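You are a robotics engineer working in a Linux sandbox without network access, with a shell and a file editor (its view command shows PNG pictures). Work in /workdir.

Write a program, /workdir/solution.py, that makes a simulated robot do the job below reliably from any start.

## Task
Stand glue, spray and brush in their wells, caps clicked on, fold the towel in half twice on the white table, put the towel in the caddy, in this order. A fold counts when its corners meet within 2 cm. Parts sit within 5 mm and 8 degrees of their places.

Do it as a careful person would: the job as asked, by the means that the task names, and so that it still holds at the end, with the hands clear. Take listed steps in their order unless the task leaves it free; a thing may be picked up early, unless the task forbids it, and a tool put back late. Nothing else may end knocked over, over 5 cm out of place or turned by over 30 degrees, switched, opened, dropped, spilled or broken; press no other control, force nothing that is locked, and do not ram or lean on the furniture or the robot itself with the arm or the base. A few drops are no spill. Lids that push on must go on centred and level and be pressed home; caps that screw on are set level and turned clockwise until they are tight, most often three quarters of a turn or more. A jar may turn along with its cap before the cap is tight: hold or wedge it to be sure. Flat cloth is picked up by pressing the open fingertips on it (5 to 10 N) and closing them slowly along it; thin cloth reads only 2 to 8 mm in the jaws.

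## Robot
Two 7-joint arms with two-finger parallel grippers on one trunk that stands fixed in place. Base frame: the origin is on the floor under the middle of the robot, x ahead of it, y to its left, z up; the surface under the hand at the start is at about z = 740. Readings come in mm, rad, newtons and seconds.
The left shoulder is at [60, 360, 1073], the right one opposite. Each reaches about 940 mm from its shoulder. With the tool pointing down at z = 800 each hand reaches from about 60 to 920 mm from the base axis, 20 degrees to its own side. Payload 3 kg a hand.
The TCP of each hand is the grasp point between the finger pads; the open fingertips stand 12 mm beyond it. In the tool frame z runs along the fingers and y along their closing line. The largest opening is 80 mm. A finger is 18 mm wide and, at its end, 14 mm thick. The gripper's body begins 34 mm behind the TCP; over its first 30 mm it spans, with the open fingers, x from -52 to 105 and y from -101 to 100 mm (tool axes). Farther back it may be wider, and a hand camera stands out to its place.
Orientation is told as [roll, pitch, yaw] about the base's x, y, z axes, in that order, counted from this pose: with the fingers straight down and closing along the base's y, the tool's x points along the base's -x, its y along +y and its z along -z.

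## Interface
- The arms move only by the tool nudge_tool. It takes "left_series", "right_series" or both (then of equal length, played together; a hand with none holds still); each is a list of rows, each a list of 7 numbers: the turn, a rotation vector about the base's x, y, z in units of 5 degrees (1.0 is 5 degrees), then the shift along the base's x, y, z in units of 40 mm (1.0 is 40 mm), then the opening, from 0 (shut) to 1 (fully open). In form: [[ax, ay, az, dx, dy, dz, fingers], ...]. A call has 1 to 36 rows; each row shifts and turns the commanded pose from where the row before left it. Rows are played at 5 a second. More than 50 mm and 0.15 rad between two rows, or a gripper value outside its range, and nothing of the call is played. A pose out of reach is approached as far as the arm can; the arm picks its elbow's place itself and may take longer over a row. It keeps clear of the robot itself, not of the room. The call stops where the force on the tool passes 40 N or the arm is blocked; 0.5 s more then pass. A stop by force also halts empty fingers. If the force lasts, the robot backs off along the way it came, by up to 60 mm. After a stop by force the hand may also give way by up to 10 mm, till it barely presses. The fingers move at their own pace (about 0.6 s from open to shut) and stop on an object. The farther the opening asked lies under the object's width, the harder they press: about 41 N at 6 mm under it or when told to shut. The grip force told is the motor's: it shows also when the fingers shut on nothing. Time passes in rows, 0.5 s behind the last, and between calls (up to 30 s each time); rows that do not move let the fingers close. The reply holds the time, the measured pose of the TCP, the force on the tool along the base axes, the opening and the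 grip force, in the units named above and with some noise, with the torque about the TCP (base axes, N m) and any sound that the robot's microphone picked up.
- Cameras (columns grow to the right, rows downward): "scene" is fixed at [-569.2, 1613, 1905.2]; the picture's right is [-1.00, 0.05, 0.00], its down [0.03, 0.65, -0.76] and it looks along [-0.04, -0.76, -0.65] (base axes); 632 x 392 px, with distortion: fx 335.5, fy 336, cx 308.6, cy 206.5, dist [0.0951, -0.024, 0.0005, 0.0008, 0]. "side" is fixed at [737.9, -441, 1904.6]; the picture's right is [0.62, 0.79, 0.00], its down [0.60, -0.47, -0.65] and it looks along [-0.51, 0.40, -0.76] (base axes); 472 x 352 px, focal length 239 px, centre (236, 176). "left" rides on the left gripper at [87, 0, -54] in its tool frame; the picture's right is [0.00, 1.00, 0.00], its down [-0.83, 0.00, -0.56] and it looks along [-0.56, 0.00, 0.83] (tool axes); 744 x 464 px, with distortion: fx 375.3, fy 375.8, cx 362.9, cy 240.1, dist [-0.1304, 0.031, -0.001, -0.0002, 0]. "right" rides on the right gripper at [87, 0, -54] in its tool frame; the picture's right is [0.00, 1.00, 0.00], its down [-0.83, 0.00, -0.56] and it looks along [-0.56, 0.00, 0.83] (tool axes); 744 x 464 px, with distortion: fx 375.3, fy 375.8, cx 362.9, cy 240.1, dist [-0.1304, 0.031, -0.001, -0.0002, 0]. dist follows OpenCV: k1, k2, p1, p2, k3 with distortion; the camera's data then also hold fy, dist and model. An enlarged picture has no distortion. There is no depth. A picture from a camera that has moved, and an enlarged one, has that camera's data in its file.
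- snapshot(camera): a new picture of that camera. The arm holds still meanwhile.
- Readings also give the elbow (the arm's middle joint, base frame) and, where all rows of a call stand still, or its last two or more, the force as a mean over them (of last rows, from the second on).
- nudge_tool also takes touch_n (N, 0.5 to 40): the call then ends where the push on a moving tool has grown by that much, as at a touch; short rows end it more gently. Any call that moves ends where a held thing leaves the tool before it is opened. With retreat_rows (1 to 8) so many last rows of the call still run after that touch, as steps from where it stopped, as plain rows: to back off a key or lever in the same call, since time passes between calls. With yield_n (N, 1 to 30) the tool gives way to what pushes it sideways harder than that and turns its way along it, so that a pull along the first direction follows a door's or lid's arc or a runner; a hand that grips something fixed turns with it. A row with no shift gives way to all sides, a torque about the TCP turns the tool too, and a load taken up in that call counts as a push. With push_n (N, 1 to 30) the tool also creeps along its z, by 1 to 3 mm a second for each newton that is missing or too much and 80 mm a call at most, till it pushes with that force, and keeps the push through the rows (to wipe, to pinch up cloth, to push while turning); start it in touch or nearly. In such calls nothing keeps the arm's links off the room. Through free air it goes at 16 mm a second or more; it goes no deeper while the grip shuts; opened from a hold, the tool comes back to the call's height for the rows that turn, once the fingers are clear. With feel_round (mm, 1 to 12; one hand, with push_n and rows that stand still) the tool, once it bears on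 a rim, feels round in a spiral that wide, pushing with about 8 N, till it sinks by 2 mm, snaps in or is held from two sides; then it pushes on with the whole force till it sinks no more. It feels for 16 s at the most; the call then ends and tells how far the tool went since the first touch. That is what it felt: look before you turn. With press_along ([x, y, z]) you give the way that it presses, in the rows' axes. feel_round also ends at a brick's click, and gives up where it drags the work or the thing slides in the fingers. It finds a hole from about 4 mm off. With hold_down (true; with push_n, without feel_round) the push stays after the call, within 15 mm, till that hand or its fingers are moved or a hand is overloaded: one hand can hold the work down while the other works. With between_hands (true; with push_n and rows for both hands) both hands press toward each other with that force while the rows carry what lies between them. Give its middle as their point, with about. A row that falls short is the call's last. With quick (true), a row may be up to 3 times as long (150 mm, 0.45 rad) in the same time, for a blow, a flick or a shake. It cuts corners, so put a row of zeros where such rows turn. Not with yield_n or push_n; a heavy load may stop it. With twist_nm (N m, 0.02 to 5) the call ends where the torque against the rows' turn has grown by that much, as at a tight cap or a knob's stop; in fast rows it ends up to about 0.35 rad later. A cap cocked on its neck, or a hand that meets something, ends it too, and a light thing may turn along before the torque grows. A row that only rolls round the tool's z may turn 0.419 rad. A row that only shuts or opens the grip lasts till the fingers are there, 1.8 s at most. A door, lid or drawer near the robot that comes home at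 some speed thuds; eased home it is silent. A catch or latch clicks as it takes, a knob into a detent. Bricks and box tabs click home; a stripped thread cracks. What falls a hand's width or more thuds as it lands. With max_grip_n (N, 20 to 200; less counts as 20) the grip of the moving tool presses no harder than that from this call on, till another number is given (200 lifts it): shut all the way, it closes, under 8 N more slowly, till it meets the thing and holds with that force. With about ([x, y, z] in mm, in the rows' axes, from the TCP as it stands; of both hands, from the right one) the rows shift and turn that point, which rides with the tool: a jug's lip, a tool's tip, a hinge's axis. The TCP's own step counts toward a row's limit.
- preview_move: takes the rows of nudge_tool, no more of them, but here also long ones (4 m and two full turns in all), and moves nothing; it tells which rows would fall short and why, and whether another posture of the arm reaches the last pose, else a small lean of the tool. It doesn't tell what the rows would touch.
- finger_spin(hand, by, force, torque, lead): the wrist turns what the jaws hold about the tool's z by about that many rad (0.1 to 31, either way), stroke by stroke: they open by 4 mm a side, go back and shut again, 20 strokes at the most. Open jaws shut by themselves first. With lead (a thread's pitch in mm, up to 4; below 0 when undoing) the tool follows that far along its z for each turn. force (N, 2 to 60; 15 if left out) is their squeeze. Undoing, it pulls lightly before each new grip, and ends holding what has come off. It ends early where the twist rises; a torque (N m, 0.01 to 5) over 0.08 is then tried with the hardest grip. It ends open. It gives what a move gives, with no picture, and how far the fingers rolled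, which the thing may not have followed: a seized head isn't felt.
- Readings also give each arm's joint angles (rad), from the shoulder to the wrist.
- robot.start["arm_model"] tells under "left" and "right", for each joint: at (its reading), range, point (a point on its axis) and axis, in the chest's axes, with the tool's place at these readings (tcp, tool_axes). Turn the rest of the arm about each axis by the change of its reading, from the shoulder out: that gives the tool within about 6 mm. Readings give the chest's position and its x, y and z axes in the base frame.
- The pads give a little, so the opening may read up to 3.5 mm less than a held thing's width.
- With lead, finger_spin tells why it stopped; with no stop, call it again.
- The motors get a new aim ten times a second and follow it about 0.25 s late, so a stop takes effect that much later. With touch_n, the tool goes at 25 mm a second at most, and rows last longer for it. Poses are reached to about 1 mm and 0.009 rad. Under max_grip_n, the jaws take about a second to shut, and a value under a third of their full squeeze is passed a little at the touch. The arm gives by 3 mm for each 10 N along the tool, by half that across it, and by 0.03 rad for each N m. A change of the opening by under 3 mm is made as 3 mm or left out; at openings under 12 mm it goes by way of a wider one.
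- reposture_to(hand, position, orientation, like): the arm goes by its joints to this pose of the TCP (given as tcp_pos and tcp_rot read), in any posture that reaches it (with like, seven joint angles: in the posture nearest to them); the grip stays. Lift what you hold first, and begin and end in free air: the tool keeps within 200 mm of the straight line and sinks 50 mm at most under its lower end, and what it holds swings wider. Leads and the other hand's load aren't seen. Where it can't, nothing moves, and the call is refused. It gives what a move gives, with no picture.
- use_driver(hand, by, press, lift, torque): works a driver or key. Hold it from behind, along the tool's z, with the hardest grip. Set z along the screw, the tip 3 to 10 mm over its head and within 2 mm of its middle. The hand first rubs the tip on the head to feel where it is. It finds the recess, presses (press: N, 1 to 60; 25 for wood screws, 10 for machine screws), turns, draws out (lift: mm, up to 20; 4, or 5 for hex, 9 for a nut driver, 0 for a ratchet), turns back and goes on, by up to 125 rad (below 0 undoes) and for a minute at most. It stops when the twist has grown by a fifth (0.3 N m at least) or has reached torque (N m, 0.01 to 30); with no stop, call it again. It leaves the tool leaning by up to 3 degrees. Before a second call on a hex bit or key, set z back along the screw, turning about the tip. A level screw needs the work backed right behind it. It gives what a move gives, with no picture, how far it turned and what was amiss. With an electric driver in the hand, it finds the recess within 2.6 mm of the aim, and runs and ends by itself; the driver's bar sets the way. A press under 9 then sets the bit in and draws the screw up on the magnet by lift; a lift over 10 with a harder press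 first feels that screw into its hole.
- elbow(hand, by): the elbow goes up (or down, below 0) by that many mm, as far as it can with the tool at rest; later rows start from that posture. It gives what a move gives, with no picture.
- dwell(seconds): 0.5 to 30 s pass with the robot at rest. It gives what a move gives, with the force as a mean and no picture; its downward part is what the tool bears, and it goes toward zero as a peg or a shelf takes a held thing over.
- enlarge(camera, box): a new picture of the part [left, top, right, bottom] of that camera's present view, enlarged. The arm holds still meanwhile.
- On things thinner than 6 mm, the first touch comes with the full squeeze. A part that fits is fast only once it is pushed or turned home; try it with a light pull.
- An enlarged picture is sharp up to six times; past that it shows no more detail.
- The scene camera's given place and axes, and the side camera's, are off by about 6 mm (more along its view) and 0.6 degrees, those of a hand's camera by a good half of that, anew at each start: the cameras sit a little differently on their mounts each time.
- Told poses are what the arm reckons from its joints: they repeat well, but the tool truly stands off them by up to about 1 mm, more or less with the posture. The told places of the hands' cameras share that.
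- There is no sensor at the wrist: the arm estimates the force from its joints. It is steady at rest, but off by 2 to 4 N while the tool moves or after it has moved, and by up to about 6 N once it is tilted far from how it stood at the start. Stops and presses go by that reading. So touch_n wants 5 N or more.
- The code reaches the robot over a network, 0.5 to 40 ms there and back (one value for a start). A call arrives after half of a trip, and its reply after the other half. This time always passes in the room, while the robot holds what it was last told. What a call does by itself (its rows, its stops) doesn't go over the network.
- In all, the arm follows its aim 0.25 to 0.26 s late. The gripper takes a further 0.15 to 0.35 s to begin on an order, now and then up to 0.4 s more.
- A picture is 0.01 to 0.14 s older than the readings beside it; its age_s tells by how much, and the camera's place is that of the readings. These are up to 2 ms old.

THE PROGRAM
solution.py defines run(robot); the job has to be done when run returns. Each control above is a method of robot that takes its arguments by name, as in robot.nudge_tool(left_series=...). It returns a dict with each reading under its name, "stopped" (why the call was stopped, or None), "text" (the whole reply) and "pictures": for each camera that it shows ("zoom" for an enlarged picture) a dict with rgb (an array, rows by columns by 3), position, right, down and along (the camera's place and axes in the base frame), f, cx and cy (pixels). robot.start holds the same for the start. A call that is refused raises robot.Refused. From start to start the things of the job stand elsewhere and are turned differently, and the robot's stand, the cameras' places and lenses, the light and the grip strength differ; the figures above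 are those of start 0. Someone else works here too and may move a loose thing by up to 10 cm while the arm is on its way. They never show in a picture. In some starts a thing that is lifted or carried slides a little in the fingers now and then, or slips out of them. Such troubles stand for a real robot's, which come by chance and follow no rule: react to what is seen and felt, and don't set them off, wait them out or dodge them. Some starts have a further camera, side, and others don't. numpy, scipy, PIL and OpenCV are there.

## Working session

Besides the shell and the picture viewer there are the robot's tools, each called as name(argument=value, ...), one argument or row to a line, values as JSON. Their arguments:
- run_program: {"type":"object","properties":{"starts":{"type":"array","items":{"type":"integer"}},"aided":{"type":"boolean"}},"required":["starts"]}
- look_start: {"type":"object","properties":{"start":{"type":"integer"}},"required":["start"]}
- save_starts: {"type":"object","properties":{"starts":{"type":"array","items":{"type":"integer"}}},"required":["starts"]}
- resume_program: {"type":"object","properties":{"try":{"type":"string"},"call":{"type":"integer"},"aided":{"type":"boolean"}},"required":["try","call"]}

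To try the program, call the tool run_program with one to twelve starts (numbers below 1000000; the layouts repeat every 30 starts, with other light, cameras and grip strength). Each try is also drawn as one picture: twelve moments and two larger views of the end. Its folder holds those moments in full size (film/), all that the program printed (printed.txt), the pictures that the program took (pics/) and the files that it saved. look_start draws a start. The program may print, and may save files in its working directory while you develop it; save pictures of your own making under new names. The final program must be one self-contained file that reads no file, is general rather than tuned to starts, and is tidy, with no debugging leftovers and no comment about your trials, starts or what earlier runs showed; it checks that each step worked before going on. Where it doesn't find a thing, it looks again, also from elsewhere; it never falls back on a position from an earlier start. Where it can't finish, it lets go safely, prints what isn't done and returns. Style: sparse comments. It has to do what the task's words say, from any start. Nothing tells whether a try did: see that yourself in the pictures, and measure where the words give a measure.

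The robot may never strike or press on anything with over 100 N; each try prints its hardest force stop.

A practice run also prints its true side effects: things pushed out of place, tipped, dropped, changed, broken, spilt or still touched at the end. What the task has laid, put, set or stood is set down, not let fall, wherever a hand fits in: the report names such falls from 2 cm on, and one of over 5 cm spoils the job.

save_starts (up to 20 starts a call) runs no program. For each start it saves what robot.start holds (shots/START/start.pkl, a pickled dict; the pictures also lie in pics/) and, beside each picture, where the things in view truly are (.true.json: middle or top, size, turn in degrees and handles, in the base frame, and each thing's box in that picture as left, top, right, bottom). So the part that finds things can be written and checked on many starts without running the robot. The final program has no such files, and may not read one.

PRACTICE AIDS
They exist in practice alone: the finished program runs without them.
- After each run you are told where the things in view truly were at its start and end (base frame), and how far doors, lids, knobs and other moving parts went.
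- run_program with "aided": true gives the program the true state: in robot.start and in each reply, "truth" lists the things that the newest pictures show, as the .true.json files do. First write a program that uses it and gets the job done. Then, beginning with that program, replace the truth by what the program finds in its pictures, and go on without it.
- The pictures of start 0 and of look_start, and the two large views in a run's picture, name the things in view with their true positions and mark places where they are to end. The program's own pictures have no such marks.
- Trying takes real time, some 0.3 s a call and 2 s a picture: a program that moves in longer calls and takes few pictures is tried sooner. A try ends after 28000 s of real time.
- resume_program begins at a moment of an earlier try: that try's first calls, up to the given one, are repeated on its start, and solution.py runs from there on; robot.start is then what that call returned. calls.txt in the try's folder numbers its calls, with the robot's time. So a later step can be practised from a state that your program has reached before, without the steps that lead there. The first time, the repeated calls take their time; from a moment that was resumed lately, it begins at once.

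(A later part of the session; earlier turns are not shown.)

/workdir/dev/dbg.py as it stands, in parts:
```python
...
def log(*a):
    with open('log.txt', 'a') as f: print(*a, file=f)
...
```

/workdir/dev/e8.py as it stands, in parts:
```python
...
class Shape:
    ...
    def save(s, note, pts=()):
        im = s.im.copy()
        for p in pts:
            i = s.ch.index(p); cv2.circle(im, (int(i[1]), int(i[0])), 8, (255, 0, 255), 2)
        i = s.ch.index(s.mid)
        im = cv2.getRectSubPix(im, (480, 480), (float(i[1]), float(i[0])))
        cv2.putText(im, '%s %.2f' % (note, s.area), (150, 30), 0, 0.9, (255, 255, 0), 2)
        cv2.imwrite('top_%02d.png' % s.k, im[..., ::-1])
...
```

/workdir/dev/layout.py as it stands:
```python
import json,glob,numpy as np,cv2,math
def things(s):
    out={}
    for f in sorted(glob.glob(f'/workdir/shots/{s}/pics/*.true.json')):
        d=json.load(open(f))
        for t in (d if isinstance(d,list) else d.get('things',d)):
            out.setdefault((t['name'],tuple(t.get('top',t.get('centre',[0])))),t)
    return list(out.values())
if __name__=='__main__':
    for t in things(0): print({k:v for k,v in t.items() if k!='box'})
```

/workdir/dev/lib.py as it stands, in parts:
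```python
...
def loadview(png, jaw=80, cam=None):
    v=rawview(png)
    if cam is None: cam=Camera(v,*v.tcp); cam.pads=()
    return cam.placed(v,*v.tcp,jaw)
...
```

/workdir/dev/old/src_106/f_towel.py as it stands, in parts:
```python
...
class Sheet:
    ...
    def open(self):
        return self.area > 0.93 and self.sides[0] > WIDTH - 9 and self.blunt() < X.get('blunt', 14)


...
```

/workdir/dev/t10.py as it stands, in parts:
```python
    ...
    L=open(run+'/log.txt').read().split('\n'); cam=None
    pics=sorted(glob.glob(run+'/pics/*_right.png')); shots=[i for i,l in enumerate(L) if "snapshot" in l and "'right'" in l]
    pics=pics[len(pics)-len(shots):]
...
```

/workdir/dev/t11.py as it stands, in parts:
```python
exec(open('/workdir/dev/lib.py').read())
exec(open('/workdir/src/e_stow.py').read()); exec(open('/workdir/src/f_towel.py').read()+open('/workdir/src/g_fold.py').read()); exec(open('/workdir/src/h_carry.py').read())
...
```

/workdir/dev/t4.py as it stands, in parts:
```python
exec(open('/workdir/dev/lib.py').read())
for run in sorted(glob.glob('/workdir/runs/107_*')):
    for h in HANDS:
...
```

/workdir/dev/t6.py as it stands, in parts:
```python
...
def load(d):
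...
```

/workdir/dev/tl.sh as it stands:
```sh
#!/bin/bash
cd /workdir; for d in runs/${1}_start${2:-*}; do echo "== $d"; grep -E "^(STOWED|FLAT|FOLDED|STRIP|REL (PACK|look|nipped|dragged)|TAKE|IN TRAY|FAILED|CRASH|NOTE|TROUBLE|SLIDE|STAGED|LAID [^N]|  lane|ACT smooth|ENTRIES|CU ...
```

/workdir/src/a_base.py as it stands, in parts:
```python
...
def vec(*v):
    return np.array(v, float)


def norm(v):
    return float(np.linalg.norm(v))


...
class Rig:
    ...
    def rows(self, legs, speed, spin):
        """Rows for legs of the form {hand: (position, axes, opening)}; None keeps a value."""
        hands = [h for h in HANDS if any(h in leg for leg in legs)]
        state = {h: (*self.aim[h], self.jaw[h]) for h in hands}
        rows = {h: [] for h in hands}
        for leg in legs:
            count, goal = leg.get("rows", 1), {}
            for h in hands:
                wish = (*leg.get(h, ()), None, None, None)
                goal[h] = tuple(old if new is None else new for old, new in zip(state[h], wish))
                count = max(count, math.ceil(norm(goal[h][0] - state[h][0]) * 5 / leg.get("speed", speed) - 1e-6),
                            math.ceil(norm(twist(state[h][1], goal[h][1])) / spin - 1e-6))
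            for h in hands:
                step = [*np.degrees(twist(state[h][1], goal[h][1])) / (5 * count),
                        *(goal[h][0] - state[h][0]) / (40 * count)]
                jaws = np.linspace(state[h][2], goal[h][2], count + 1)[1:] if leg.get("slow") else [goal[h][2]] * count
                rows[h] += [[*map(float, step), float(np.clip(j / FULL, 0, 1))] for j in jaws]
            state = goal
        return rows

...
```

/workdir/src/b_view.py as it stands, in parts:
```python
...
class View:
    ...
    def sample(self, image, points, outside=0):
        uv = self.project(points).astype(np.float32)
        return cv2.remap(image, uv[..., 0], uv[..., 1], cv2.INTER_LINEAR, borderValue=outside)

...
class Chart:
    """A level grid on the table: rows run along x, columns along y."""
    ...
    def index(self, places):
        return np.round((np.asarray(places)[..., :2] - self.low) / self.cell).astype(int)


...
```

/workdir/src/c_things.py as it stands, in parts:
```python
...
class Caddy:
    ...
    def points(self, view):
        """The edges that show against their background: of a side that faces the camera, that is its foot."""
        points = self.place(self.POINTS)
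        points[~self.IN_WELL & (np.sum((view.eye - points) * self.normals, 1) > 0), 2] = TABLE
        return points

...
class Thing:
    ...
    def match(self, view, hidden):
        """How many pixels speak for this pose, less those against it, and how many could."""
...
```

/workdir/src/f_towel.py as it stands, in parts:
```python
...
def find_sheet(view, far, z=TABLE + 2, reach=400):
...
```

```bash
cd /workdir; for s in 42 44 45 46 50 51 52 53; do W=170 bash dev/tl.sh 113 $s | grep -vE "^(SLIDE|  lane|NOTE|TROUBLE|ENTRIES|ACT|REL nipped|STAGED)" | awk '/^CURL/{c=$0;n++;next} /^FLAT/{print n, c; n=0} {print}' ; done | cut -c1-150
```

```text
== runs/113_start42
STOWED at call 407 449.5
3 CURL [np.float64(-1.7), np.float64(1.8)] shear -1 False
FLAT at call 520 657.0
STRIP top-bottom [[-1, -1, 2], [4, -1, 5]]
FOLDED 1 at call 539 True True [158. 320.] 0.505 [5. 4. 3. 4.]
TAKE right [[17, 0, 6], [16, 0, 1], [18, 5, 6], [18, 5, 5]] [44.0, 4.0] [0, 0]
TAKE left [[7, 13, 6], [6, 14, 1], [3, 29, 4], [2, 28, 3]] [3.5, 4.0] [10, 0]
TAKE up [[4, 17, 6], [4, 17, 1], [6, 22, 5], [6, 21, 3]] [3.5, 4.0] [-1, -1]
REL PACKET spread 15 / 15 [[4, 0, 1], [-2, 0, 10], [2, 7, 1], [-4, -6, 1]] [30.2, 30.0]
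FOLDED 2 at call 567 True True [163. 163.] 0.257 [8. 4. 6. 8.]
STATE [ 493. -127.  -48.] local [276. 238.] 79
REL look spread 15 / 15 [[4, 0, 1], [-2, 0, 10], [2, 7, 1], [-4, -6, 1]] [80.0, 79.8]
STATE [381.  37. 112.] local [214.  49.] -121
REL look spread 15 / 15 [[-3, 1, 1], [3, -1, 10], [-3, -6, 1], [8, 4, 1]] [80.0, 79.8]
REL dragged spread 17 / 17 [[-3, 8, 5], [2, -4, 16], [0, 4, 9], [0, -8, 5]] [3.5, 79.8]
STATE [485. 239. 368.] local [-10.  10.] 136
REL look spread 17 / 17 [[-1, 10, 5], [2, -4, 15], [-1, 4, 9], [1, -8, 5]] [80.0, 79.8]
IN TRAY [163. 165.] 0.25 [ 8.  5. 26.  6.] 806.1
== runs/113_start44
STOWED at call 305 328.2
1 CURL [np.float64(-5.8), np.float64(0.5)] shear -2 False
FLAT at call 372 454.4
STRIP top-bottom [[1, -6, 2], [2, -4, 6]]
FOLDED 1 at call 393 True True [158. 321.] 0.503 [5. 5. 5. 2.]
TAKE right [[18, 2, 7], [18, 2, 1], [18, 4, 3], [19, 4, 1]] [43.5, 3.7] [-1, 0]
TAKE left [[9, 17, 7], [10, 16, 1], [7, 24, 3], [7, 23, 1]] [3.4, 3.7] [9, 0]
TAKE up [[7, 19, 7], [8, 18, 1], [9, 18, 3], [10, 17, 1]] [3.7, 3.7] [-2, 0]
REL PACKET spread 8 / 11 [[2, 3, 2], [-3, -2, 2], [-2, 2, 8], [5, -2, 1]] [29.6, 29.9]
FOLDED 2 at call 422 True True [160. 162.] 0.256 [4. 3. 7. 4.]
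STATE [492. -60. -45.] local [-245.   52.] -113
REL look spread 8 / 11 [[2, 3, 2], [-3, -2, 2], [-2, 2, 8], [5, -2, 1]] [79.9, 79.9]
STATE [ 590. -103.   68.] local [-250.  -55.] -1
REL look spread 8 / 11 [[-4, 1, 2], [2, -1, 2], [0, -2, 8], [0, 6, 1]] [79.9, 79.9]
REL dragged spread 10 / 12 [[-1, -2, 6], [5, 2, 6], [1, 4, 13], [-5, -2, 5]] [3.7, 79.9]
STATE [609. 152. 103.] local [-6. 19.] 34
REL look spread 9 / 10 [[-2, -2, 6], [4, 2, 6], [2, 2, 12], [-4, -2, 5]] [79.9, 79.9]
STATE [616. 126. 102.] local [-27.   3.] 33
REL look spread 12 / 12 [[-2, -2, 6], [6, 2, 6], [2, 2, 12], [-6, -2, 5]] [79.9, 79.9]
STATE [620. 102. 100.] local [-48.  -9.] 31
REL look spread 12 / 12 [[-2, -2, 6], [6, 2, 6], [2, 2, 12], [-6, -2, 5]] [79.9, 79.9]
REL dragged spread 24 / 25 [[-1, -6, 7], [9, 6, 8], [1, 18, 13], [-4, -6, 5]] [2.7, 79.9]
STATE [617. 151. 106.] local [-4. 12.] 37
REL look spread 20 / 22 [[0, -5, 7], [8, 5, 7], [0, 14, 14], [-4, -5, 5]] [79.9, 79.9]
IN TRAY [161. 171.] 0.252 [16.  8. 11. 17.] 643.9
== runs/113_start45
STOWED at call 177 182.1
1 CURL [np.float64(-21.2), np.float64(3.4)] shear -4 False
FLAT at call 245 322.4
STRIP top-bottom [[1, -14, -1], [3, -4, 9]]
FOLDED 1 at call 266 True True [160. 322.] 0.504 [7. 6. 4. 5.]
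TAKE right [[15, 3, 10], [16, 3, 1], [20, 6, 4], [19, 6, 3]] [43.9, 4.1] [0, -1]
TAKE left [[7, 14, 10], [8, 14, 1], [2, 30, 3], [2, 30, 3]] [3.6, 4.1] [11, -2]
TAKE up [[3, 17, 11], [4, 17, 1], [2, 26, 4], [2, 26, 3]] [3.1, 4.1] [-1, -2]
TAKE left [[2, 17, 10], [3, 18, 1], [1, 26, 4], [1, 26, 3]] [3.6, 4.1] [13, -1]
TAKE up [[2, 18, 10], [3, 18, 1], [1, 26, 4], [1, 25, 3]] [3.8, 4.1] [-2, -1]
REL PACKET spread 10 / 15 [[1, 0, 15], [-2, -6, 4], [-1, 0, 2], [5, 0, 1]] [29.8, 30.0]
FOLDED 2 at call 306 True True [161. 163.] 0.257 [3. 6. 7. 5.]
STATE [ 495. -114.  -48.] local [ -58. -208.] -61
REL look spread 10 / 15 [[1, 0, 15], [-2, -6, 4], [-1, 0, 2], [5, 0, 1]] [79.9, 79.9]
STATE [ 347. -159.   59.] local [-212. -218.] 46
REL look spread 9 / 14 [[0, 1, 15], [6, -1, 4], [0, -2, 1], [-2, 4, 1]] [79.9, 79.9]
REL dragged spread 11 / 14 [[4, 2, 17], [4, -2, 8], [-4, -2, 6], [-6, 3, 6]] [4.3, 79.9]
STATE [495. 116.  48.] local [-5. 17.] 35
REL look spread 11 / 14 [[2, 2, 17], [4, -2, 8], [-2, -2, 6], [-6, 3, 6]] [79.9, 79.9]
REL dragged spread 27 / 27 [[12, 10, 14], [10, -2, 9], [-10, -4, 8], [-13, 2, 9]] [2.6, 79.9]
STATE [511. 124.  46.] local [12. 21.] 32
REL look spread 23 / 23 [[8, 9, 15], [12, -2, 9], [-8, -3, 8], [-12, 2, 9]] [79.9, 79.9]
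STATE [507. 120.  45.] local [ 6. 17.] 32
REL look spread 22 / 23 [[9, 8, 15], [10, -2, 8], [-9, -4, 8], [-12, 2, 9]] [79.7, 79.9]
IN TRAY [160. 174.] 0.26 [ 3. 14. 18. 12.] 533.3
FAILED its folds have shifted
== runs/113_start46
STOWED at call 205 213.7
5 CURL [np.float64(0.3), np.float64(0.1)] shear -3 True
FLAT at call 563 928.4
STRIP top-bottom [[16, -20, 13], [3, -5, 0]]
FOLDED 1 at call 582 True True [158. 321.] 0.505 [5. 5. 5. 3.]
TAKE right [[16, 3, 5], [16, 3, 6], [16, 6, 19], [19, 5, 6]] [43.7, 3.8] [0, 0]
TAKE left [[7, 15, 5], [7, 15, 6], [3, 27, 19], [2, 27, 5]] [2.9, 3.8] [9, -1]
TAKE up [[4, 18, 6], [3, 19, 6], [4, 24, 19], [3, 24, 5]] [2.9, 3.8] [2, -1]
TAKE left [[7, 16, 5], [6, 16, 5], [4, 26, 19], [3, 25, 5]] [3.1, 3.8] [15, 1]
TAKE up [[5, 17, 5], [4, 18, 6], [4, 24, 19], [3, 23, 5]] [3.1, 3.8] [-1, 0]
TAKE left [[9, 13, 5], [9, 14, 5], [3, 24, 19], [1, 26, 4]] [3.2, 3.8] [13, 1]
TAKE up [[6, 17, 5], [5, 17, 6], [4, 22, 19], [3, 23, 5]] [3.2, 3.8] [-1, -1]
TAKE left [[8, 14, 5], [7, 15, 5], [4, 26, 19], [2, 27, 4]] [3.2, 3.8] [14, 0]
TAKE up [[5, 17, 5], [4, 18, 6], [6, 22, 19], [4, 22, 5]] [3.1, 3.8] [0, 0]
REL PACKET spread 14 / 14 [[-4, 0, 1], [-4, -2, 11], [4, 10, 8], [4, 0, 1]] [29.9, 29.9]
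FOLDED 2 at call 638 True True [163. 167.] 0.261 [9. 8. 7. 8.]
STATE [ 494. -197.  -49.] local [ 104. -284.] -35
REL look spread 14 / 14 [[-4, 0, 1], [-4, -2, 11], [4, 10, 8], [4, 0, 1]] [79.6, 79.9]
STATE [ 610. -160.  120.] local [ 208. -220.] 134
REL look spread 13 / 13 [[4, 0, 1], [4, 2, 11], [-4, -7, 8], [-4, 0, 1]] [79.6, 79.9]
REL dragged spread 11 / 16 [[4, -2, 5], [4, 2, 17], [-6, 2, 14], [-4, -6, 5]] [4.0, 79.9]
STATE [455. 108. 477.] local [-8.  2.] 132
REL look spread 11 / 15 [[4, 0, 5], [4, 4, 16], [-4, 0, 13], [-4, -4, 5]] [79.7, 79.9]
IN TRAY [161. 165.] 0.249 [ 5.  8. 11. 16.] 1089.2
== runs/113_start50
STOWED at call 182 196.0
1 CURL [np.float64(-0.7), np.float64(-6.8)] shear 6 True
FLAT at call 228 287.0
STRIP top-bottom [[1, 3, 1], [6, 7, 5]]
FOLDED 1 at call 247 True True [159. 319.] 0.502 [4. 5. 3. 3.]
TAKE right [[15, 5, 6], [16, 4, 1], [15, 4, 2], [15, 3, 1]] [44.1, 4.2] [0, 0]
TAKE left [[9, 14, 6], [10, 14, 1], [2, 25, 2], [2, 25, 1]] [3.8, 4.2] [10, 0]
TAKE up [[6, 19, 6], [7, 18, 1], [4, 19, 2], [4, 18, 1]] [3.8, 4.2] [-1, 0]
REL PACKET spread 10 / 12 [[-7, 0, 3], [2, -4, 10], [3, 0, 1], [-2, 0, 3]] [29.6, 30.0]
FOLDED 2 at call 277 True True [159. 163.] 0.257 [4. 4. 6. 4.]
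STATE [495. -67. -44.] local [-52. 350.] 132
REL look spread 10 / 12 [[-7, 0, 3], [2, -4, 10], [3, 0, 1], [-2, 0, 3]] [80.2, 80.2]
STATE [637. 246. 123.] local [-213.   46.] -60
REL look spread 10 / 12 [[6, 0, 3], [-2, 4, 10], [-4, 0, 1], [2, 0, 3]] [80.2, 80.2]
REL dragged spread 10 / 12 [[0, 4, 7], [-4, -6, 14], [4, -2, 5], [0, 2, 6]] [3.0, 80.2]
STATE [416. 264. 224.] local [ 8. 15.] 40
REL look spread 9 / 12 [[-1, 5, 7], [-4, -4, 14], [3, -3, 5], [1, 3, 6]] [80.2, 80.2]
IN TRAY [160. 161.] 0.245 [25.  9.  3.  3.] 437.1
== runs/113_start51
STOWED at call 178 190.8
1 CURL [np.float64(-10.6), np.float64(-2.1)] shear 10 False
FLAT at call 226 288.2
STRIP top-bottom [[-1, -1, 1], [2, 4, 2]]
FOLDED 1 at call 245 True True [159. 320.] 0.504 [5. 4. 4. 5.]
TAKE right [[16, 0, 4], [17, 0, 1], [20, 4, 6], [20, 4, 5]] [43.6, 3.8] [1, -2]
TAKE left [[-6, 28, 4], [2, 16, 1], [2, 26, 6], [1, 26, 4]] [3.3, 3.8] [9, -2]
TAKE up [[-10, 32, 4], [0, 18, 1], [5, 22, 6], [4, 22, 4]] [3.1, 3.8] [-1, -2]
TAKE left [[-3, 26, 3], [2, 21, 1], [12, 15, 5], [9, 16, 4]] [12.6, 3.8] [13, -1]
TAKE up [[-4, 27, 3], [2, 21, 1], [12, 15, 6], [10, 16, 4]] [12.4, 3.8] [-1, -1]
TAKE left [[-4, 29, 4], [4, 19, 1], [8, 20, 6], [7, 19, 4]] [5.2, 3.8] [15, -2]
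TAKE up [[-8, 35, 3], [3, 20, 1], [8, 21, 6], [7, 20, 4]] [3.4, 3.8] [0, -2]
REL PACKET spread 44 / 44 [[-2, 1, 2], [-4, -1, 6], [32, 23, 4], [2, -1, 1]] [29.8, 30.1]
FOLDED 2 at call 292 True False [165. 178.] 0.269 [22.  6.  6. 25.]
1 CURL [np.float64(-8.0), np.float64(0.5)] shear 0 False
FLAT at call 390 587.8
STRIP top-bottom [[-1, -5, 3], [4, -4, 0]]
FOLDED 1 at call 409 True True [160. 320.] 0.503 [ 6. 10.  5.  3.]
TAKE right [[15, 1, 3], [14, 1, 3], [17, 4, 4], [17, 4, 1]] [43.8, 5.0] [0, -2]
TAKE left [[7, 13, 3], [7, 13, 3], [2, 28, 4], [1, 27, 1]] [3.1, 5.0] [10, -1]
TAKE up [[3, 17, 3], [4, 16, 3], [2, 24, 4], [1, 23, 1]] [3.1, 5.0] [-1, -1]
TAKE left [[3, 16, 3], [4, 16, 3], [3, 21, 5], [3, 20, 1]] [8.1, 5.0] [14, -2]
TAKE up [[3, 17, 3], [4, 16, 3], [3, 20, 4], [3, 20, 1]] [6.8, 5.0] [0, -1]
REL PACKET spread 18 / 19 [[-6, -2, 6], [6, 3, 1], [8, 2, 5], [-6, -10, 7]] [29.5, 29.7]
FOLDED 2 at call 447 True True [162. 166.] 0.26 [ 9.  4.  8. 11.]
STATE [ 488. -172.  -49.] local [268. 244.] 77
REL look spread 18 / 19 [[-6, -2, 6], [6, 3, 1], [8, 2, 5], [-6, -10, 7]] [80.0, 80.0]
STATE [355. -12. 113.] local [217.  41.] -121
REL look spread 18 / 19 [[6, 0, 6], [-6, -2, 1], [-7, 0, 5], [10, 6, 6]] [80.0, 80.0]
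REL dragged spread 26 / 26 [[-6, -6, 13], [-8, 6, 7], [16, 8, 9], [6, -14, 12]] [3.1, 80.0]
STATE [448. 184. 365.] local [4. 1.] 131
REL look spread 24 / 24 [[-6, -7, 12], [-6, 7, 7], [8, 9, 10], [6, -14, 12]] [80.0, 80.0]
IN TRAY [163. 167.] 0.256 [ 9. 20. 15.  7.] 748.5
== runs/113_start52
STOWED at call 176 180.3
1 CURL [np.float64(-0.9), np.float64(-14.4)] shear -1 True
FLAT at call 241 306.1
STRIP top-bottom [[-1, -3, 1], [2, -2, 2]]
FOLDED 1 at call 260 True True [159. 320.] 0.502 [5. 7. 3. 3.]
TAKE right [[19, 6, 3], [18, 6, 2], [16, 2, 2], [16, 3, 1]] [43.7, 4.2] [2, 0]
TAKE left [[12, 18, 5], [10, 17, 3], [-5, 36, 2], [-1, 28, 1]] [3.9, 4.2] [11, -1]
TAKE up [[6, 23, 5], [5, 23, 4], [-14, 41, 1], [-3, 23, 1]] [4.2, 4.2] [1, -2]
REL PACKET spread 29 / 29 [[-2, -2, 6], [-2, 0, 3], [22, 16, 1], [2, 0, 7]] [29.9, 30.4]
FOLDED 2 at call 288 True False [165. 170.] 0.264 [ 7.  8.  9. 15.]
1 CURL [np.float64(-1.3), np.float64(-4.5)] shear 3 True
FLAT at call 417 627.1
STRIP top-bottom [[3, 1, 6], [8, 5, 10]]
FOLDED 1 at call 436 True True [159. 318.] 0.501 [6. 6. 3. 2.]
TAKE right [[17, 7, 16], [18, 6, 6], [15, 2, 12], [15, 2, 6]] [43.9, 4.4] [2, 1]
TAKE left [[9, 21, 16], [10, 19, 6], [2, 21, 12], [1, 22, 5]] [4.2, 4.4] [11, 0]
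TAKE up [[7, 26, 16], [8, 23, 6], [4, 17, 13], [3, 17, 6]] [3.9, 4.4] [-1, -2]
REL PACKET spread 10 / 23 [[4, 4, 1], [-5, 0, 1], [-4, 0, 9], [5, -2, 22]] [29.9, 30.2]
FOLDED 2 at call 466 True True [160. 162.] 0.257 [5. 2. 5. 5.]
STATE [493. -28. -45.] local [-286.   85.] -129
REL look spread 10 / 23 [[4, 4, 1], [-5, 0, 1], [-4, 0, 9], [5, -2, 22]] [80.1, 79.8]
STATE [636.  -4.  84.] local [-248.  -54.] -1
REL look spread 9 / 23 [[-6, 2, 1], [2, -2, 1], [2, -3, 9], [-2, 6, 22]] [80.1, 79.8]
REL dragged spread 14 / 25 [[-3, -4, 5], [5, 0, 5], [3, 0, 16], [-6, 8, 26]] [4.2, 79.8]
STATE [588. 251. 121.] local [ 1. 20.] 37
REL look spread 13 / 24 [[-4, -2, 5], [6, 0, 5], [4, 0, 15], [-6, 7, 25]] [80.1, 79.8]
IN TRAY [159. 165.] 0.25 [ 6.  4.  2. 17.] 783.4
== runs/113_start53
STOWED at call 202 199.9
1 CURL [np.float64(-1.3), np.float64(-6.5)] shear 7 False
FLAT at call 255 306.7
STRIP top-bottom [[2, 2, 2], [6, 6, 3]]
FOLDED 1 at call 276 True True [160. 318.] 0.502 [6. 7. 3. 2.]
TAKE right [[16, 3, 4], [16, 2, 1], [15, 3, 7], [15, 3, 5]] [43.4, 5.9] [3, 0]
TAKE left [[5, 18, 4], [5, 18, 1], [1, 24, 8], [2, 24, 5]] [4.2, 5.9] [15, 0]
TAKE up [[3, 24, 4], [4, 22, 1], [3, 20, 7], [3, 20, 5]] [3.9, 5.9] [1, 0]
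REL PACKET spread 6 / 7 [[-4, 0, 4], [2, -3, 6], [2, 0, 1], [-2, 2, 2]] [30.0, 30.0]
FOLDED 2 at call 305 True True [159. 162.] 0.255 [3. 3. 6. 4.]
STATE [492. -40. -42.] local [-138.  340.] 155
REL look spread 6 / 7 [[-4, 0, 4], [2, -3, 6], [2, 0, 1], [-2, 2, 2]] [79.8, 79.5]
STATE [653. 221. 103.] local [-214.   44.] -60
REL look spread 7 / 7 [[3, -2, 4], [0, 4, 6], [-2, 2, 1], [0, -2, 2]] [79.8, 79.5]
REL dragged spread 7 / 9 [[0, 3, 8], [-6, -1, 11], [0, -2, 5], [2, 1, 6]] [3.9, 79.5]
STATE [447. 314. 202.] local [10. 16.] 39
REL look spread 7 / 8 [[0, 4, 8], [-6, -2, 11], [0, -2, 5], [0, 2, 6]] [79.5, 79.5]
IN TRAY [159. 161.] 0.24 [32.  3.  4.  2.] 456.1
```

```bash
cd /workdir; cat > dev/t13.py <<'E'
import re,glob,sys
rows=[]
for d in sorted(glob.glob('runs/*_start*')):
    if int(d[5:8])<int(sys.argv[1]): continue
    try: L=open(d+'/log.txt').read().split('\n')
    except: continue
    pk=None;strip=None;row=None
    for l in L:
        if l.startswith('STRIP'): strip=l[17:]
        m=re.match(r'REL PACKET spread (\d+) / (\d+) (\[\[.*\]\])',l)
        if m: pk=(int(m[1]),int(m[2]),sorted(q[2] for q in eval(m[3])))
        m=re.match(r'FOLDED 2 at call \d+ (\w+) (\w+) (.*)',l)
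        if m and pk: row=[pk,d[5:],m[3],strip,'']; rows.append(row); pk=None
        m=re.match(r'REL dragged spread (\d+) / (\d+)',l)
        if m and row and not row[4]: row[4]='-> %s/%s'%(m[1],m[2])
for r in sorted(rows,key=lambda r:r[0][1]): print(*r)
E
python3 dev/t13.py 100
```

```text
(6, 7, [1, 2, 4, 6]) 113_start53 [159. 162.] 0.255 [3. 3. 6. 4.] [[2, 2, 2], [6, 6, 3]] -> 7/9
(6, 10, [1, 6, 8, 9]) 107_start34 [160. 162.] 0.255 [4. 3. 5. 3.] [[12, -15, 22], [-1, -2, 4]] -> 10/17
(7, 11, [1, 8, 9, 11]) 107_start31 [160. 162.] 0.257 [5. 3. 5. 4.] [[0, -4, 6], [1, -1, 1]] -> 9/12
(8, 11, [1, 2, 2, 8]) 113_start44 [160. 162.] 0.256 [4. 3. 7. 4.] [[1, -6, 2], [2, -4, 6]] -> 10/12
(10, 12, [1, 3, 3, 10]) 113_start50 [159. 163.] 0.257 [4. 4. 6. 4.] [[1, 3, 1], [6, 7, 5]] -> 10/12
(11, 13, [1, 2, 4, 8]) 107_start30 [162. 162.] 0.257 [4. 7. 4. 3.] [[3, -5, 4], [-2, -2, 5]] -> 13/14
(14, 14, [1, 3, 6, 9]) 107_start33 [162. 164.] 0.261 [7. 8. 4. 6.] [[0, 3, 5], [0, -2, 2]] -> 11/12
(14, 14, [1, 2, 3, 6]) 107_start40 [159. 159.] 0.249 [4. 3. 4. 8.] [[1, -9, 3], [2, 1, 2]] -> 15/15
(14, 14, [1, 1, 8, 11]) 113_start46 [163. 167.] 0.261 [9. 8. 7. 8.] [[16, -20, 13], [3, -5, 0]] -> 11/16
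(15, 15, [1, 1, 1, 10]) 113_start42 [163. 163.] 0.257 [8. 4. 6. 8.] [[-1, -1, 2], [4, -1, 5]] -> 17/17
(10, 15, [1, 2, 4, 15]) 113_start45 [161. 163.] 0.257 [3. 6. 7. 5.] [[1, -14, -1], [3, -4, 9]] -> 11/14
(14, 17, [1, 9, 12, 12]) 113_start49 [160. 162.] 0.254 [2. 3. 4. 6.] [[3, 4, 9], [3, 6, 1]] -> 16/20
(18, 19, [1, 5, 6, 7]) 113_start51 [162. 166.] 0.26 [ 9.  4.  8. 11.] [[-1, -5, 3], [4, -4, 0]] -> 26/26
(10, 23, [1, 1, 9, 22]) 113_start52 [160. 162.] 0.257 [5. 2. 5. 5.] [[3, 1, 6], [8, 5, 10]] -> 14/25
(23, 24, [1, 3, 3, 4]) 107_start41 [165. 165.] 0.26 [6. 5. 8. 6.] [[10, -8, 21], [2, -6, 1]] 
(29, 29, [1, 3, 3, 6]) 107_start36 [162. 165.] 0.258 [8. 9. 5. 6.] [[1, -9, 9], [3, -8, 2]] -> 30/30
(29, 29, [1, 3, 6, 7]) 113_start52 [165. 170.] 0.264 [ 7.  8.  9. 15.] [[-1, -3, 1], [2, -2, 2]] 
(33, 34, [1, 3, 5, 14]) 107_start38 [160. 166.] 0.26 [6. 8. 6. 3.] [[1, 4, 4], [17, 11, 14]] 
(44, 44, [1, 2, 4, 6]) 113_start51 [165. 178.] 0.269 [22.  6.  6. 25.] [[-1, -1, 1], [2, 4, 2]] 
(47, 49, [1, 7, 9, 19]) 113_start49 [170. 184.] 0.275 [17. 17. 13. 28.] [[0, 3, 1], [3, 0, 1]] 
(71, 75, [1, 1, 7, 26]) 113_start49 [181. 187.] 0.283 [43. 13. 20. 30.] [[1, 3, 1], [16, 23, 23]] 
```

```bash
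cd /workdir; cat dev/lib.py | head -60; for d in 107_start36 107_start38 107_start41 113_start52 113_start51 113_start46 107_start33 113_start42; do grep -nE "^(FOLDED 2|SHEET)" runs/$d/log.txt | grep -B1 "FOLDED 2" | cut -c1-80 | tr '\n' ' '; echo; done
```

```text
import sys,pickle,json,glob,time
from PIL import Image
for f in ('a_base','b_view','c_things','d_bench','f_towel'): exec(open('/workdir/src/%s.py'%f).read())
log=print
np.set_printoptions(precision=2,suppress=True,linewidth=170)
NOM=(vec(86.7,0,-53.5), np.array([[0,1,0],[-0.827,0,-0.5622],[-0.5622,0,0.827]]).T)
def rawview(png):
    d=json.load(open(png[:-4]+'.json')); d['rgb']=np.array(Image.open(png).convert('RGB'))
    v=View(d); R=Rotation.from_matrix(v.axes@NOM[1].T).as_matrix(); v.tcp=(v.eye-R@NOM[0],R)
    return v
def loadview(png, jaw=80, cam=None):
    v=rawview(png)
    if cam is None: cam=Camera(v,*v.tcp); cam.pads=()
    return cam.placed(v,*v.tcp,jaw)
def camera_of(run,h,n=6):
    cam=None
    for f in sorted(glob.glob(run+'/pics/*_%s.png'%h))[:n]:
        v=rawview(f); cam=cam or Camera(v,*v.tcp)
        if not cam.pads: cam.calibrate(v)
    return cam
def draw(v,things=(),caddy=None,k=2):
    im=cv2.resize(v.rgb,None,fx=k,fy=k,interpolation=cv2.INTER_CUBIC)
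    for t in things:
        if t is None: continue
        pts,_=t.contour(v)
        for p in v.project(t.place(pts)): cv2.circle(im,(int((p[0]+.5)*k),int((p[1]+.5)*k)),1,(255,255,0),-1)
    if caddy:
        for p in v.project(caddy.points(v)): cv2.circle(im,(int((p[0]+.5)*k),int((p[1]+.5)*k)),1,(0,255,0),-1)
    return im
COL={'blue':(0,0,160),'purple':(200,0,255),'green':(0,255,0),'red':(255,0,0),'yellow':(255,255,0),'orange':(255,128,0),'white':(200,200,200)}
def toneimg(v):
    im=np.zeros_like(v.rgb)
    for k,c in COL.items(): im[v.tones[k]]=c
    im[~v.open]//=3
    return im
def true_layout(s):
    src = open('/workdir/dev/layout.py').read().split("if __name__")[0]; ns = {}; exec(src, ns)
    T = ns['things'](s); b = Bench(None)
    t = [u for u in T if u['name'] == 'white table'][0]['top']; b.near, b.far, b.right = t[0] - 398, t[0] + 180, t[1] - 338
    c = [u for u in T if u['name'] == 'caddy' and 'top' in u][0]; b.caddy = Caddy((*c['top'][:2], c['yaw'])); b.done = set(ORDER)
    return b
572:SHEET 12 area 0.26 [162. 165.] [ 492. -174.] [8. 9. 5. 6.] 573:FOLDED 2 at call 367 True True [162. 165.] 0.258 [8. 9. 5. 6.] 
776:SHEET 14 area 0.26 [160. 166.] [ 534. -165.] [6. 8. 6. 3.] 777:FOLDED 2 at call 521 True True [160. 166.] 0.26 [6. 8. 6. 3.] 
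773:SHEET 12 area 0.26 [165. 165.] [ 487. -116.] [6. 5. 8. 6.] 774:FOLDED 2 at call 482 True True [165. 165.] 0.26 [6. 5. 8. 6.] 
469:SHEET 6 area 0.26 [165. 170.] [490. -27.] [ 7.  8.  9. 15.] 470:FOLDED 2 at call 288 True False [165. 170.] 0.264 [ 7.  8.  9. 15.] -- 712:SHEET 15 area 0.26 [160. 162.] [494. -26.] [5. 2. 5. 5.] 713:FOLDED 2 at call 466 True True [160. 162.] 0.257 [5. 2. 5. 5.] 
474:SHEET 5 area 0.27 [165. 178.] [ 486. -182.] [22.  6.  6. 25.] 475:FOLDED 2 at call 292 True False [165. 178.] 0.269 [22.  6.  6. 25.] -- 685:SHEET 13 area 0.26 [162. 166.] [ 488. -174.] [ 9.  4.  8. 11.] 686:FOLDED 2 at call 447 True True [162. 166.] 0.26 [ 9.  4.  8. 11.] 
947:SHEET 23 area 0.26 [163. 167.] [ 494. -197.] [9. 8. 7. 8.] 948:FOLDED 2 at call 638 True True [163. 167.] 0.261 [9. 8. 7. 8.] 
466:SHEET 6 area 0.26 [162. 164.] [ 488. -229.] [7. 8. 4. 6.] 467:FOLDED 2 at call 288 True True [162. 164.] 0.261 [7. 8. 4. 6.] 
1002:SHEET 8 area 0.26 [163. 163.] [ 493. -129.] [8. 4. 6. 8.] 1003:FOLDED 2 at call 567 True True [163. 163.] 0.257 [8. 4. 6. 8.] 
```

```bash
cd /workdir; cat > dev/t14.py <<'E'
exec(open('/workdir/dev/lib.py').read())
import os
def pics(run):
    # right-hand pictures in which a packet shows from above
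    out=[]
    for f in sorted(glob.glob(run+'/pics/*_right.png'),key=lambda f:int(os.path.basename(f).split('_')[0])):
        d=json.load(open(f[:-4]+'.json'))
        if abs(d['position'][2]-1160)<12:
            v=loadview(f); s=find_sheet(v,950)
            if s and s.area<0.33 and s.sides[1]<200: out.append((f,v,s))
    return out
tiles=[]
for run in sys.argv[1:]:
    L=[l for l in open('runs/'+run+'/log.txt') if l.startswith('REL PACKET')]
    for (f,v,s),l in zip(pics('runs/'+run),L):
        ch=Chart(s.middle[:2]-100,s.middle[:2]+100,0.45)
        im=v.sample(v.rgb,ch.points(745)).astype(np.float32)
        im=np.clip((im-im[150:300,150:300].mean((0,1)))*2.5+(170,110,70),0,255).astype(np.uint8)
        cv2.putText(im,run+' '+l[18:26],(5,20),0,0.6,(0,0,255),2); tiles.append(im[:440,:440])
while len(tiles)%4: tiles.append(tiles[0]*0)
Image.fromarray(np.vstack([np.hstack(tiles[k:k+4]) for k in range(0,len(tiles),4)])).save('view/m.png')
E
python3 dev/t14.py 107_start36 107_start38 107_start41 113_start52 113_start51 113_start46 107_start33 113_start42 113_start53 113_start45
```

```text
(no output)
```

View /workdir/view/m.png

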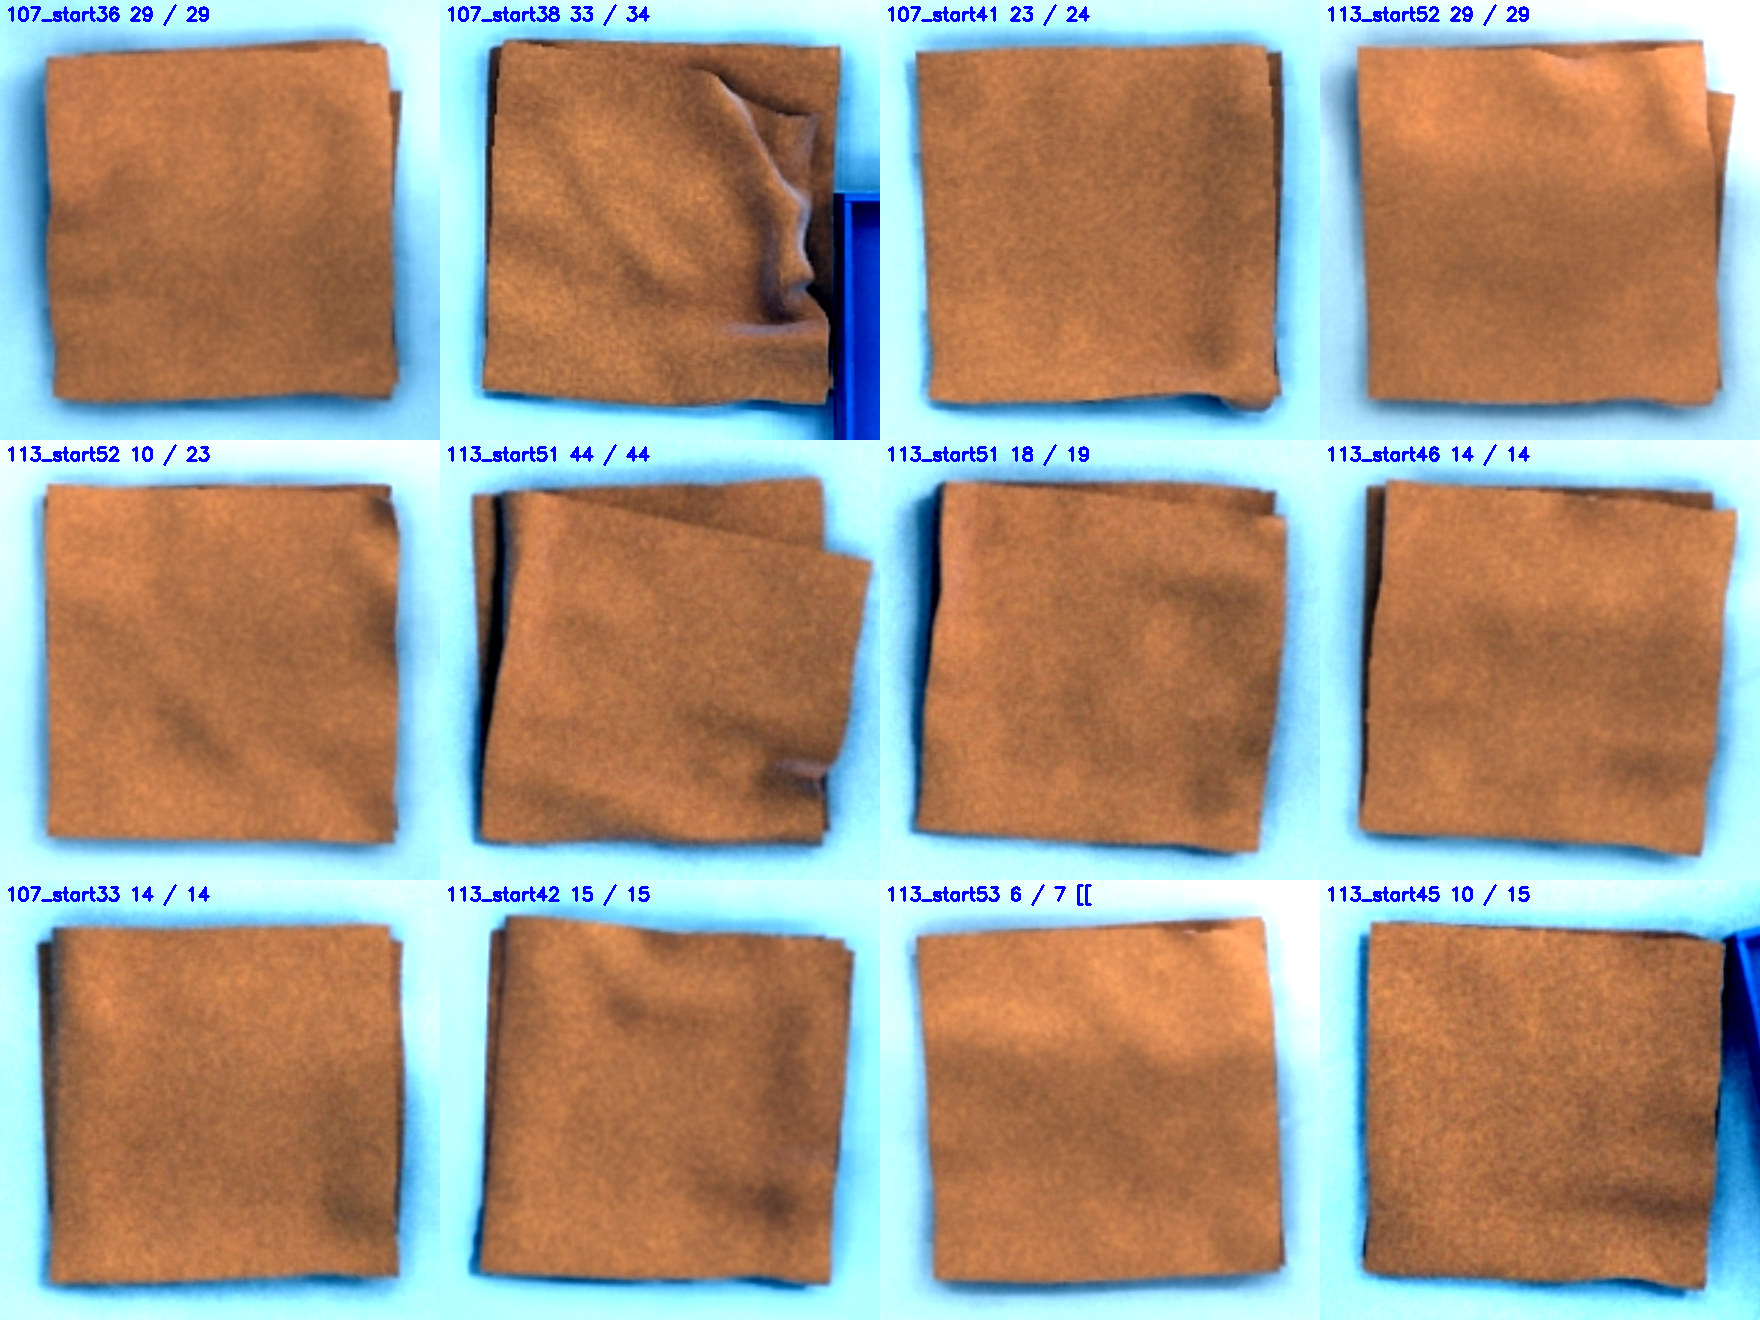

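```bash
cd /workdir; cat > dev/t15.py <<'E'
exec(open('/workdir/dev/lib.py').read())
import os,pickle
def pics(run):
    out=[]
    for f in sorted(glob.glob(run+'/pics/*_right.png'),key=lambda f:int(os.path.basename(f).split('_')[0])):
        d=json.load(open(f[:-4]+'.json'))
        if abs(d['position'][2]-1160)<12:
            v=loadview(f); s=find_sheet(v,950)
            if s and s.area<0.33 and s.sides[1]<200: out.append((f,v,s))
    return out
def ragged(s,corner,n=4):
    ahead, behind = (np.roll(s.border, k, 0) - s.border for k in (-n, n))
    bend = np.degrees(np.arctan2(behind[:, 1], behind[:, 0]) - np.arctan2(ahead[:, 1], ahead[:, 0])) % 360
    sharp=(bend == ndimage.minimum_filter1d(bend, 7, mode="wrap"))&(bend<162)&(np.linalg.norm(s.border-corner,axis=1)<70)
    return [(int(bend[k]),np.round(s.border[k]-corner)[:2].astype(int).tolist()) for k in np.flatnonzero(sharp)]
rows=[]
for run in sorted(glob.glob('runs/107_*')+glob.glob('runs/113_*')):
    L=[l for l in open(run+'/log.txt') if l.startswith('REL PACKET')]
    for (f,v,s),l in zip(pics(run),L) if L else ():
        corner=min(s.box,key=lambda p:p@vec(1,-1,0))
        ch=Chart(s.middle[:2]-100,s.middle[:2]+100,1.0)
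        lum=cv2.GaussianBlur(np.log(v.sample(v.image,ch.points(745)).mean(2)+.02),(0,0),1.5)
        g=np.hypot(*np.gradient(lum)); P=ch.points(0)
        d=cKDTree(s.border).query(P.reshape(-1,3))[0].reshape(g.shape)
        ins=cv2.fillPoly(np.zeros(g.shape,np.uint8),[ch.index(s.border)[:,::-1].astype(np.int32)],1)>0
        near=np.linalg.norm(P-corner,axis=2)<90
        rows.append((int(l.split()[3]),run[5:],l[18:25],s.sides.round(1),ragged(s,corner),[round(float(np.percentile(g[ins&near&(d>k)],99))*100,1) for k in (8,14)], l[25:95]))
for r in sorted(rows,key=lambda r:r[0]): print(*r[1:])
E
python3 dev/t15.py
```

```text
107_start34 6 / 10  [159.9 162.1] [(161, [58, 1]), (128, [4, -2]), (160, [1, -28])] [1.2, 1.2] [[2, 2, 6], [2, -2, 1], [-3, 2, 9], [-2, -4, 8]] [30.2, 29.9]

113_start53 6 / 7 [ [159.  161.6] [(126, [2, -3])] [1.9, 1.8] [-4, 0, 4], [2, -3, 6], [2, 0, 1], [-2, 2, 2]] [30.0, 30.0]

107_start31 7 / 11  [159.4 162.1] [(136, [4, -2])] [1.4, 1.4] [[6, 0, 1], [0, 1, 11], [0, 0, 9], [-2, 0, 8]] [30.4, 30.4]

113_start44 8 / 11  [160.1 162.1] [(118, [3, -1])] [1.5, 1.5] [[2, 3, 2], [-3, -2, 2], [-2, 2, 8], [5, -2, 1]] [29.6, 29.9]

113_start45 10 / 15 [161.2 163.3] [(108, [5, -1]), (159, [-2, -52])] [1.4, 1.3]  [[1, 0, 15], [-2, -6, 4], [-1, 0, 2], [5, 0, 1]] [29.8, 30.0]

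113_start50 10 / 12 [158.8 163. ] [(132, [1, -2])] [1.6, 1.5]  [[-7, 0, 3], [2, -4, 10], [3, 0, 1], [-2, 0, 3]] [29.6, 30.0]

113_start52 10 / 23 [160.  162.7] [(121, [2, -6])] [2.9, 1.5]  [[4, 4, 1], [-5, 0, 1], [-4, 0, 9], [5, -2, 22]] [29.9, 30.2]

107_start30 11 / 13 [161.3 162. ] [(123, [3, -1])] [1.3, 1.3]  [[1, 4, 2], [-1, -3, 4], [-1, 2, 8], [9, -2, 1]] [29.7, 30.1]

107_start33 14 / 14 [161.9 164. ] [(139, [13, 0]), (141, [4, -6])] [1.1, 1.1]  [[3, 6, 3], [-2, -6, 6], [2, 0, 1], [-4, 0, 9]] [29.6, 29.6]

107_start40 14 / 14 [158.4 159.4] [(148, [8, 0]), (141, [3, -2])] [1.6, 1.6]  [[0, -1, 2], [-2, -3, 3], [0, 1, 6], [10, 2, 1]] [29.7, 29.7]

113_start46 14 / 14 [163.5 167. ] [(161, [32, -3]), (116, [8, -3]), (119, [-1, -13])] [1.5, 1.3]  [[-4, 0, 1], [-4, -2, 11], [4, 10, 8], [4, 0, 1]] [29.9, 29.9]

113_start49 14 / 17 [160. 163.] [(120, [1, -3]), (161, [0, -42])] [2.0, 2.0]  [[8, 4, 1], [0, -4, 12], [-4, 0, 12], [0, 0, 9]] [30.1, 30.1]

113_start42 15 / 15 [162.4 163.7] [(160, [17, -1]), (150, [7, -2]), (144, [1, -7]), (154, [-3, -48])] [1.4, 1.4]  [[4, 0, 1], [-2, 0, 10], [2, 7, 1], [-4, -6, 1]] [30.2, 30.0]

113_start51 18 / 19 [161.2 165.5] [(146, [14, -4]), (118, [3, -9])] [2.4, 1.8]  [[-6, -2, 6], [6, 3, 1], [8, 2, 5], [-6, -10, 7]] [29.5, 29.7]

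107_start41 23 / 24 [165. 165.] [(129, [5, -2]), (157, [1, -9]), (161, [0, -42])] [1.5, 1.5]  [[0, 4, 3], [20, 4, 1], [-2, -4, 4], [0, -6, 3]] [29.4, 29.4]

107_start36 29 / 29 [160.4 162.6] [(144, [26, 0]), (158, [16, -4]), (134, [6, -5]), (161, [1, -42])] [1.3, 1.3]  [[-1, -1, 1], [21, 9, 3], [1, 1, 6], [-2, -8, 3]] [29.5, 29.9]

113_start52 29 / 29 [165.  169.9] [(113, [25, -1]), (105, [1, -15])] [4.0, 2.3]  [[-2, -2, 6], [-2, 0, 3], [22, 16, 1], [2, 0, 7]] [29.9, 30.4]

107_start38 33 / 34 [160.5 165.1] [(116, [2, -3])] [10.0, 10.4]  [[4, 2, 1], [-4, -2, 3], [-4, 2, 5], [28, -8, 14]] [30.4, 29.8]

113_start51 44 / 44 [165.3 178.2] [(161, [66, -2]), (132, [40, 0]), (126, [2, -22])] [3.0, 3.2]  [[-2, 1, 2], [-4, -1, 6], [32, 23, 4], [2, -1, 1]] [29.8, 30.1]

113_start49 47 / 49 [170.4 184.5] [(139, [33, -5]), (138, [26, -8]), (124, [3, -29]), (157, [-3, -38])] [5.2, 5.6]  [[-12, -10, 1], [18, 12, 7], [12, 10, 9], [-14, -23, 19]] [29.8, 30.1
113_start49 71 / 75 [180.7 187.2] [(115, [50, 0]), (117, [38, -10]), (119, [1, -43])] [9.6, 4.8]  [[6, 16, 1], [-44, -27, 1], [-6, 5, 7], [24, -5, 26]] [30.4, 30.1]
```

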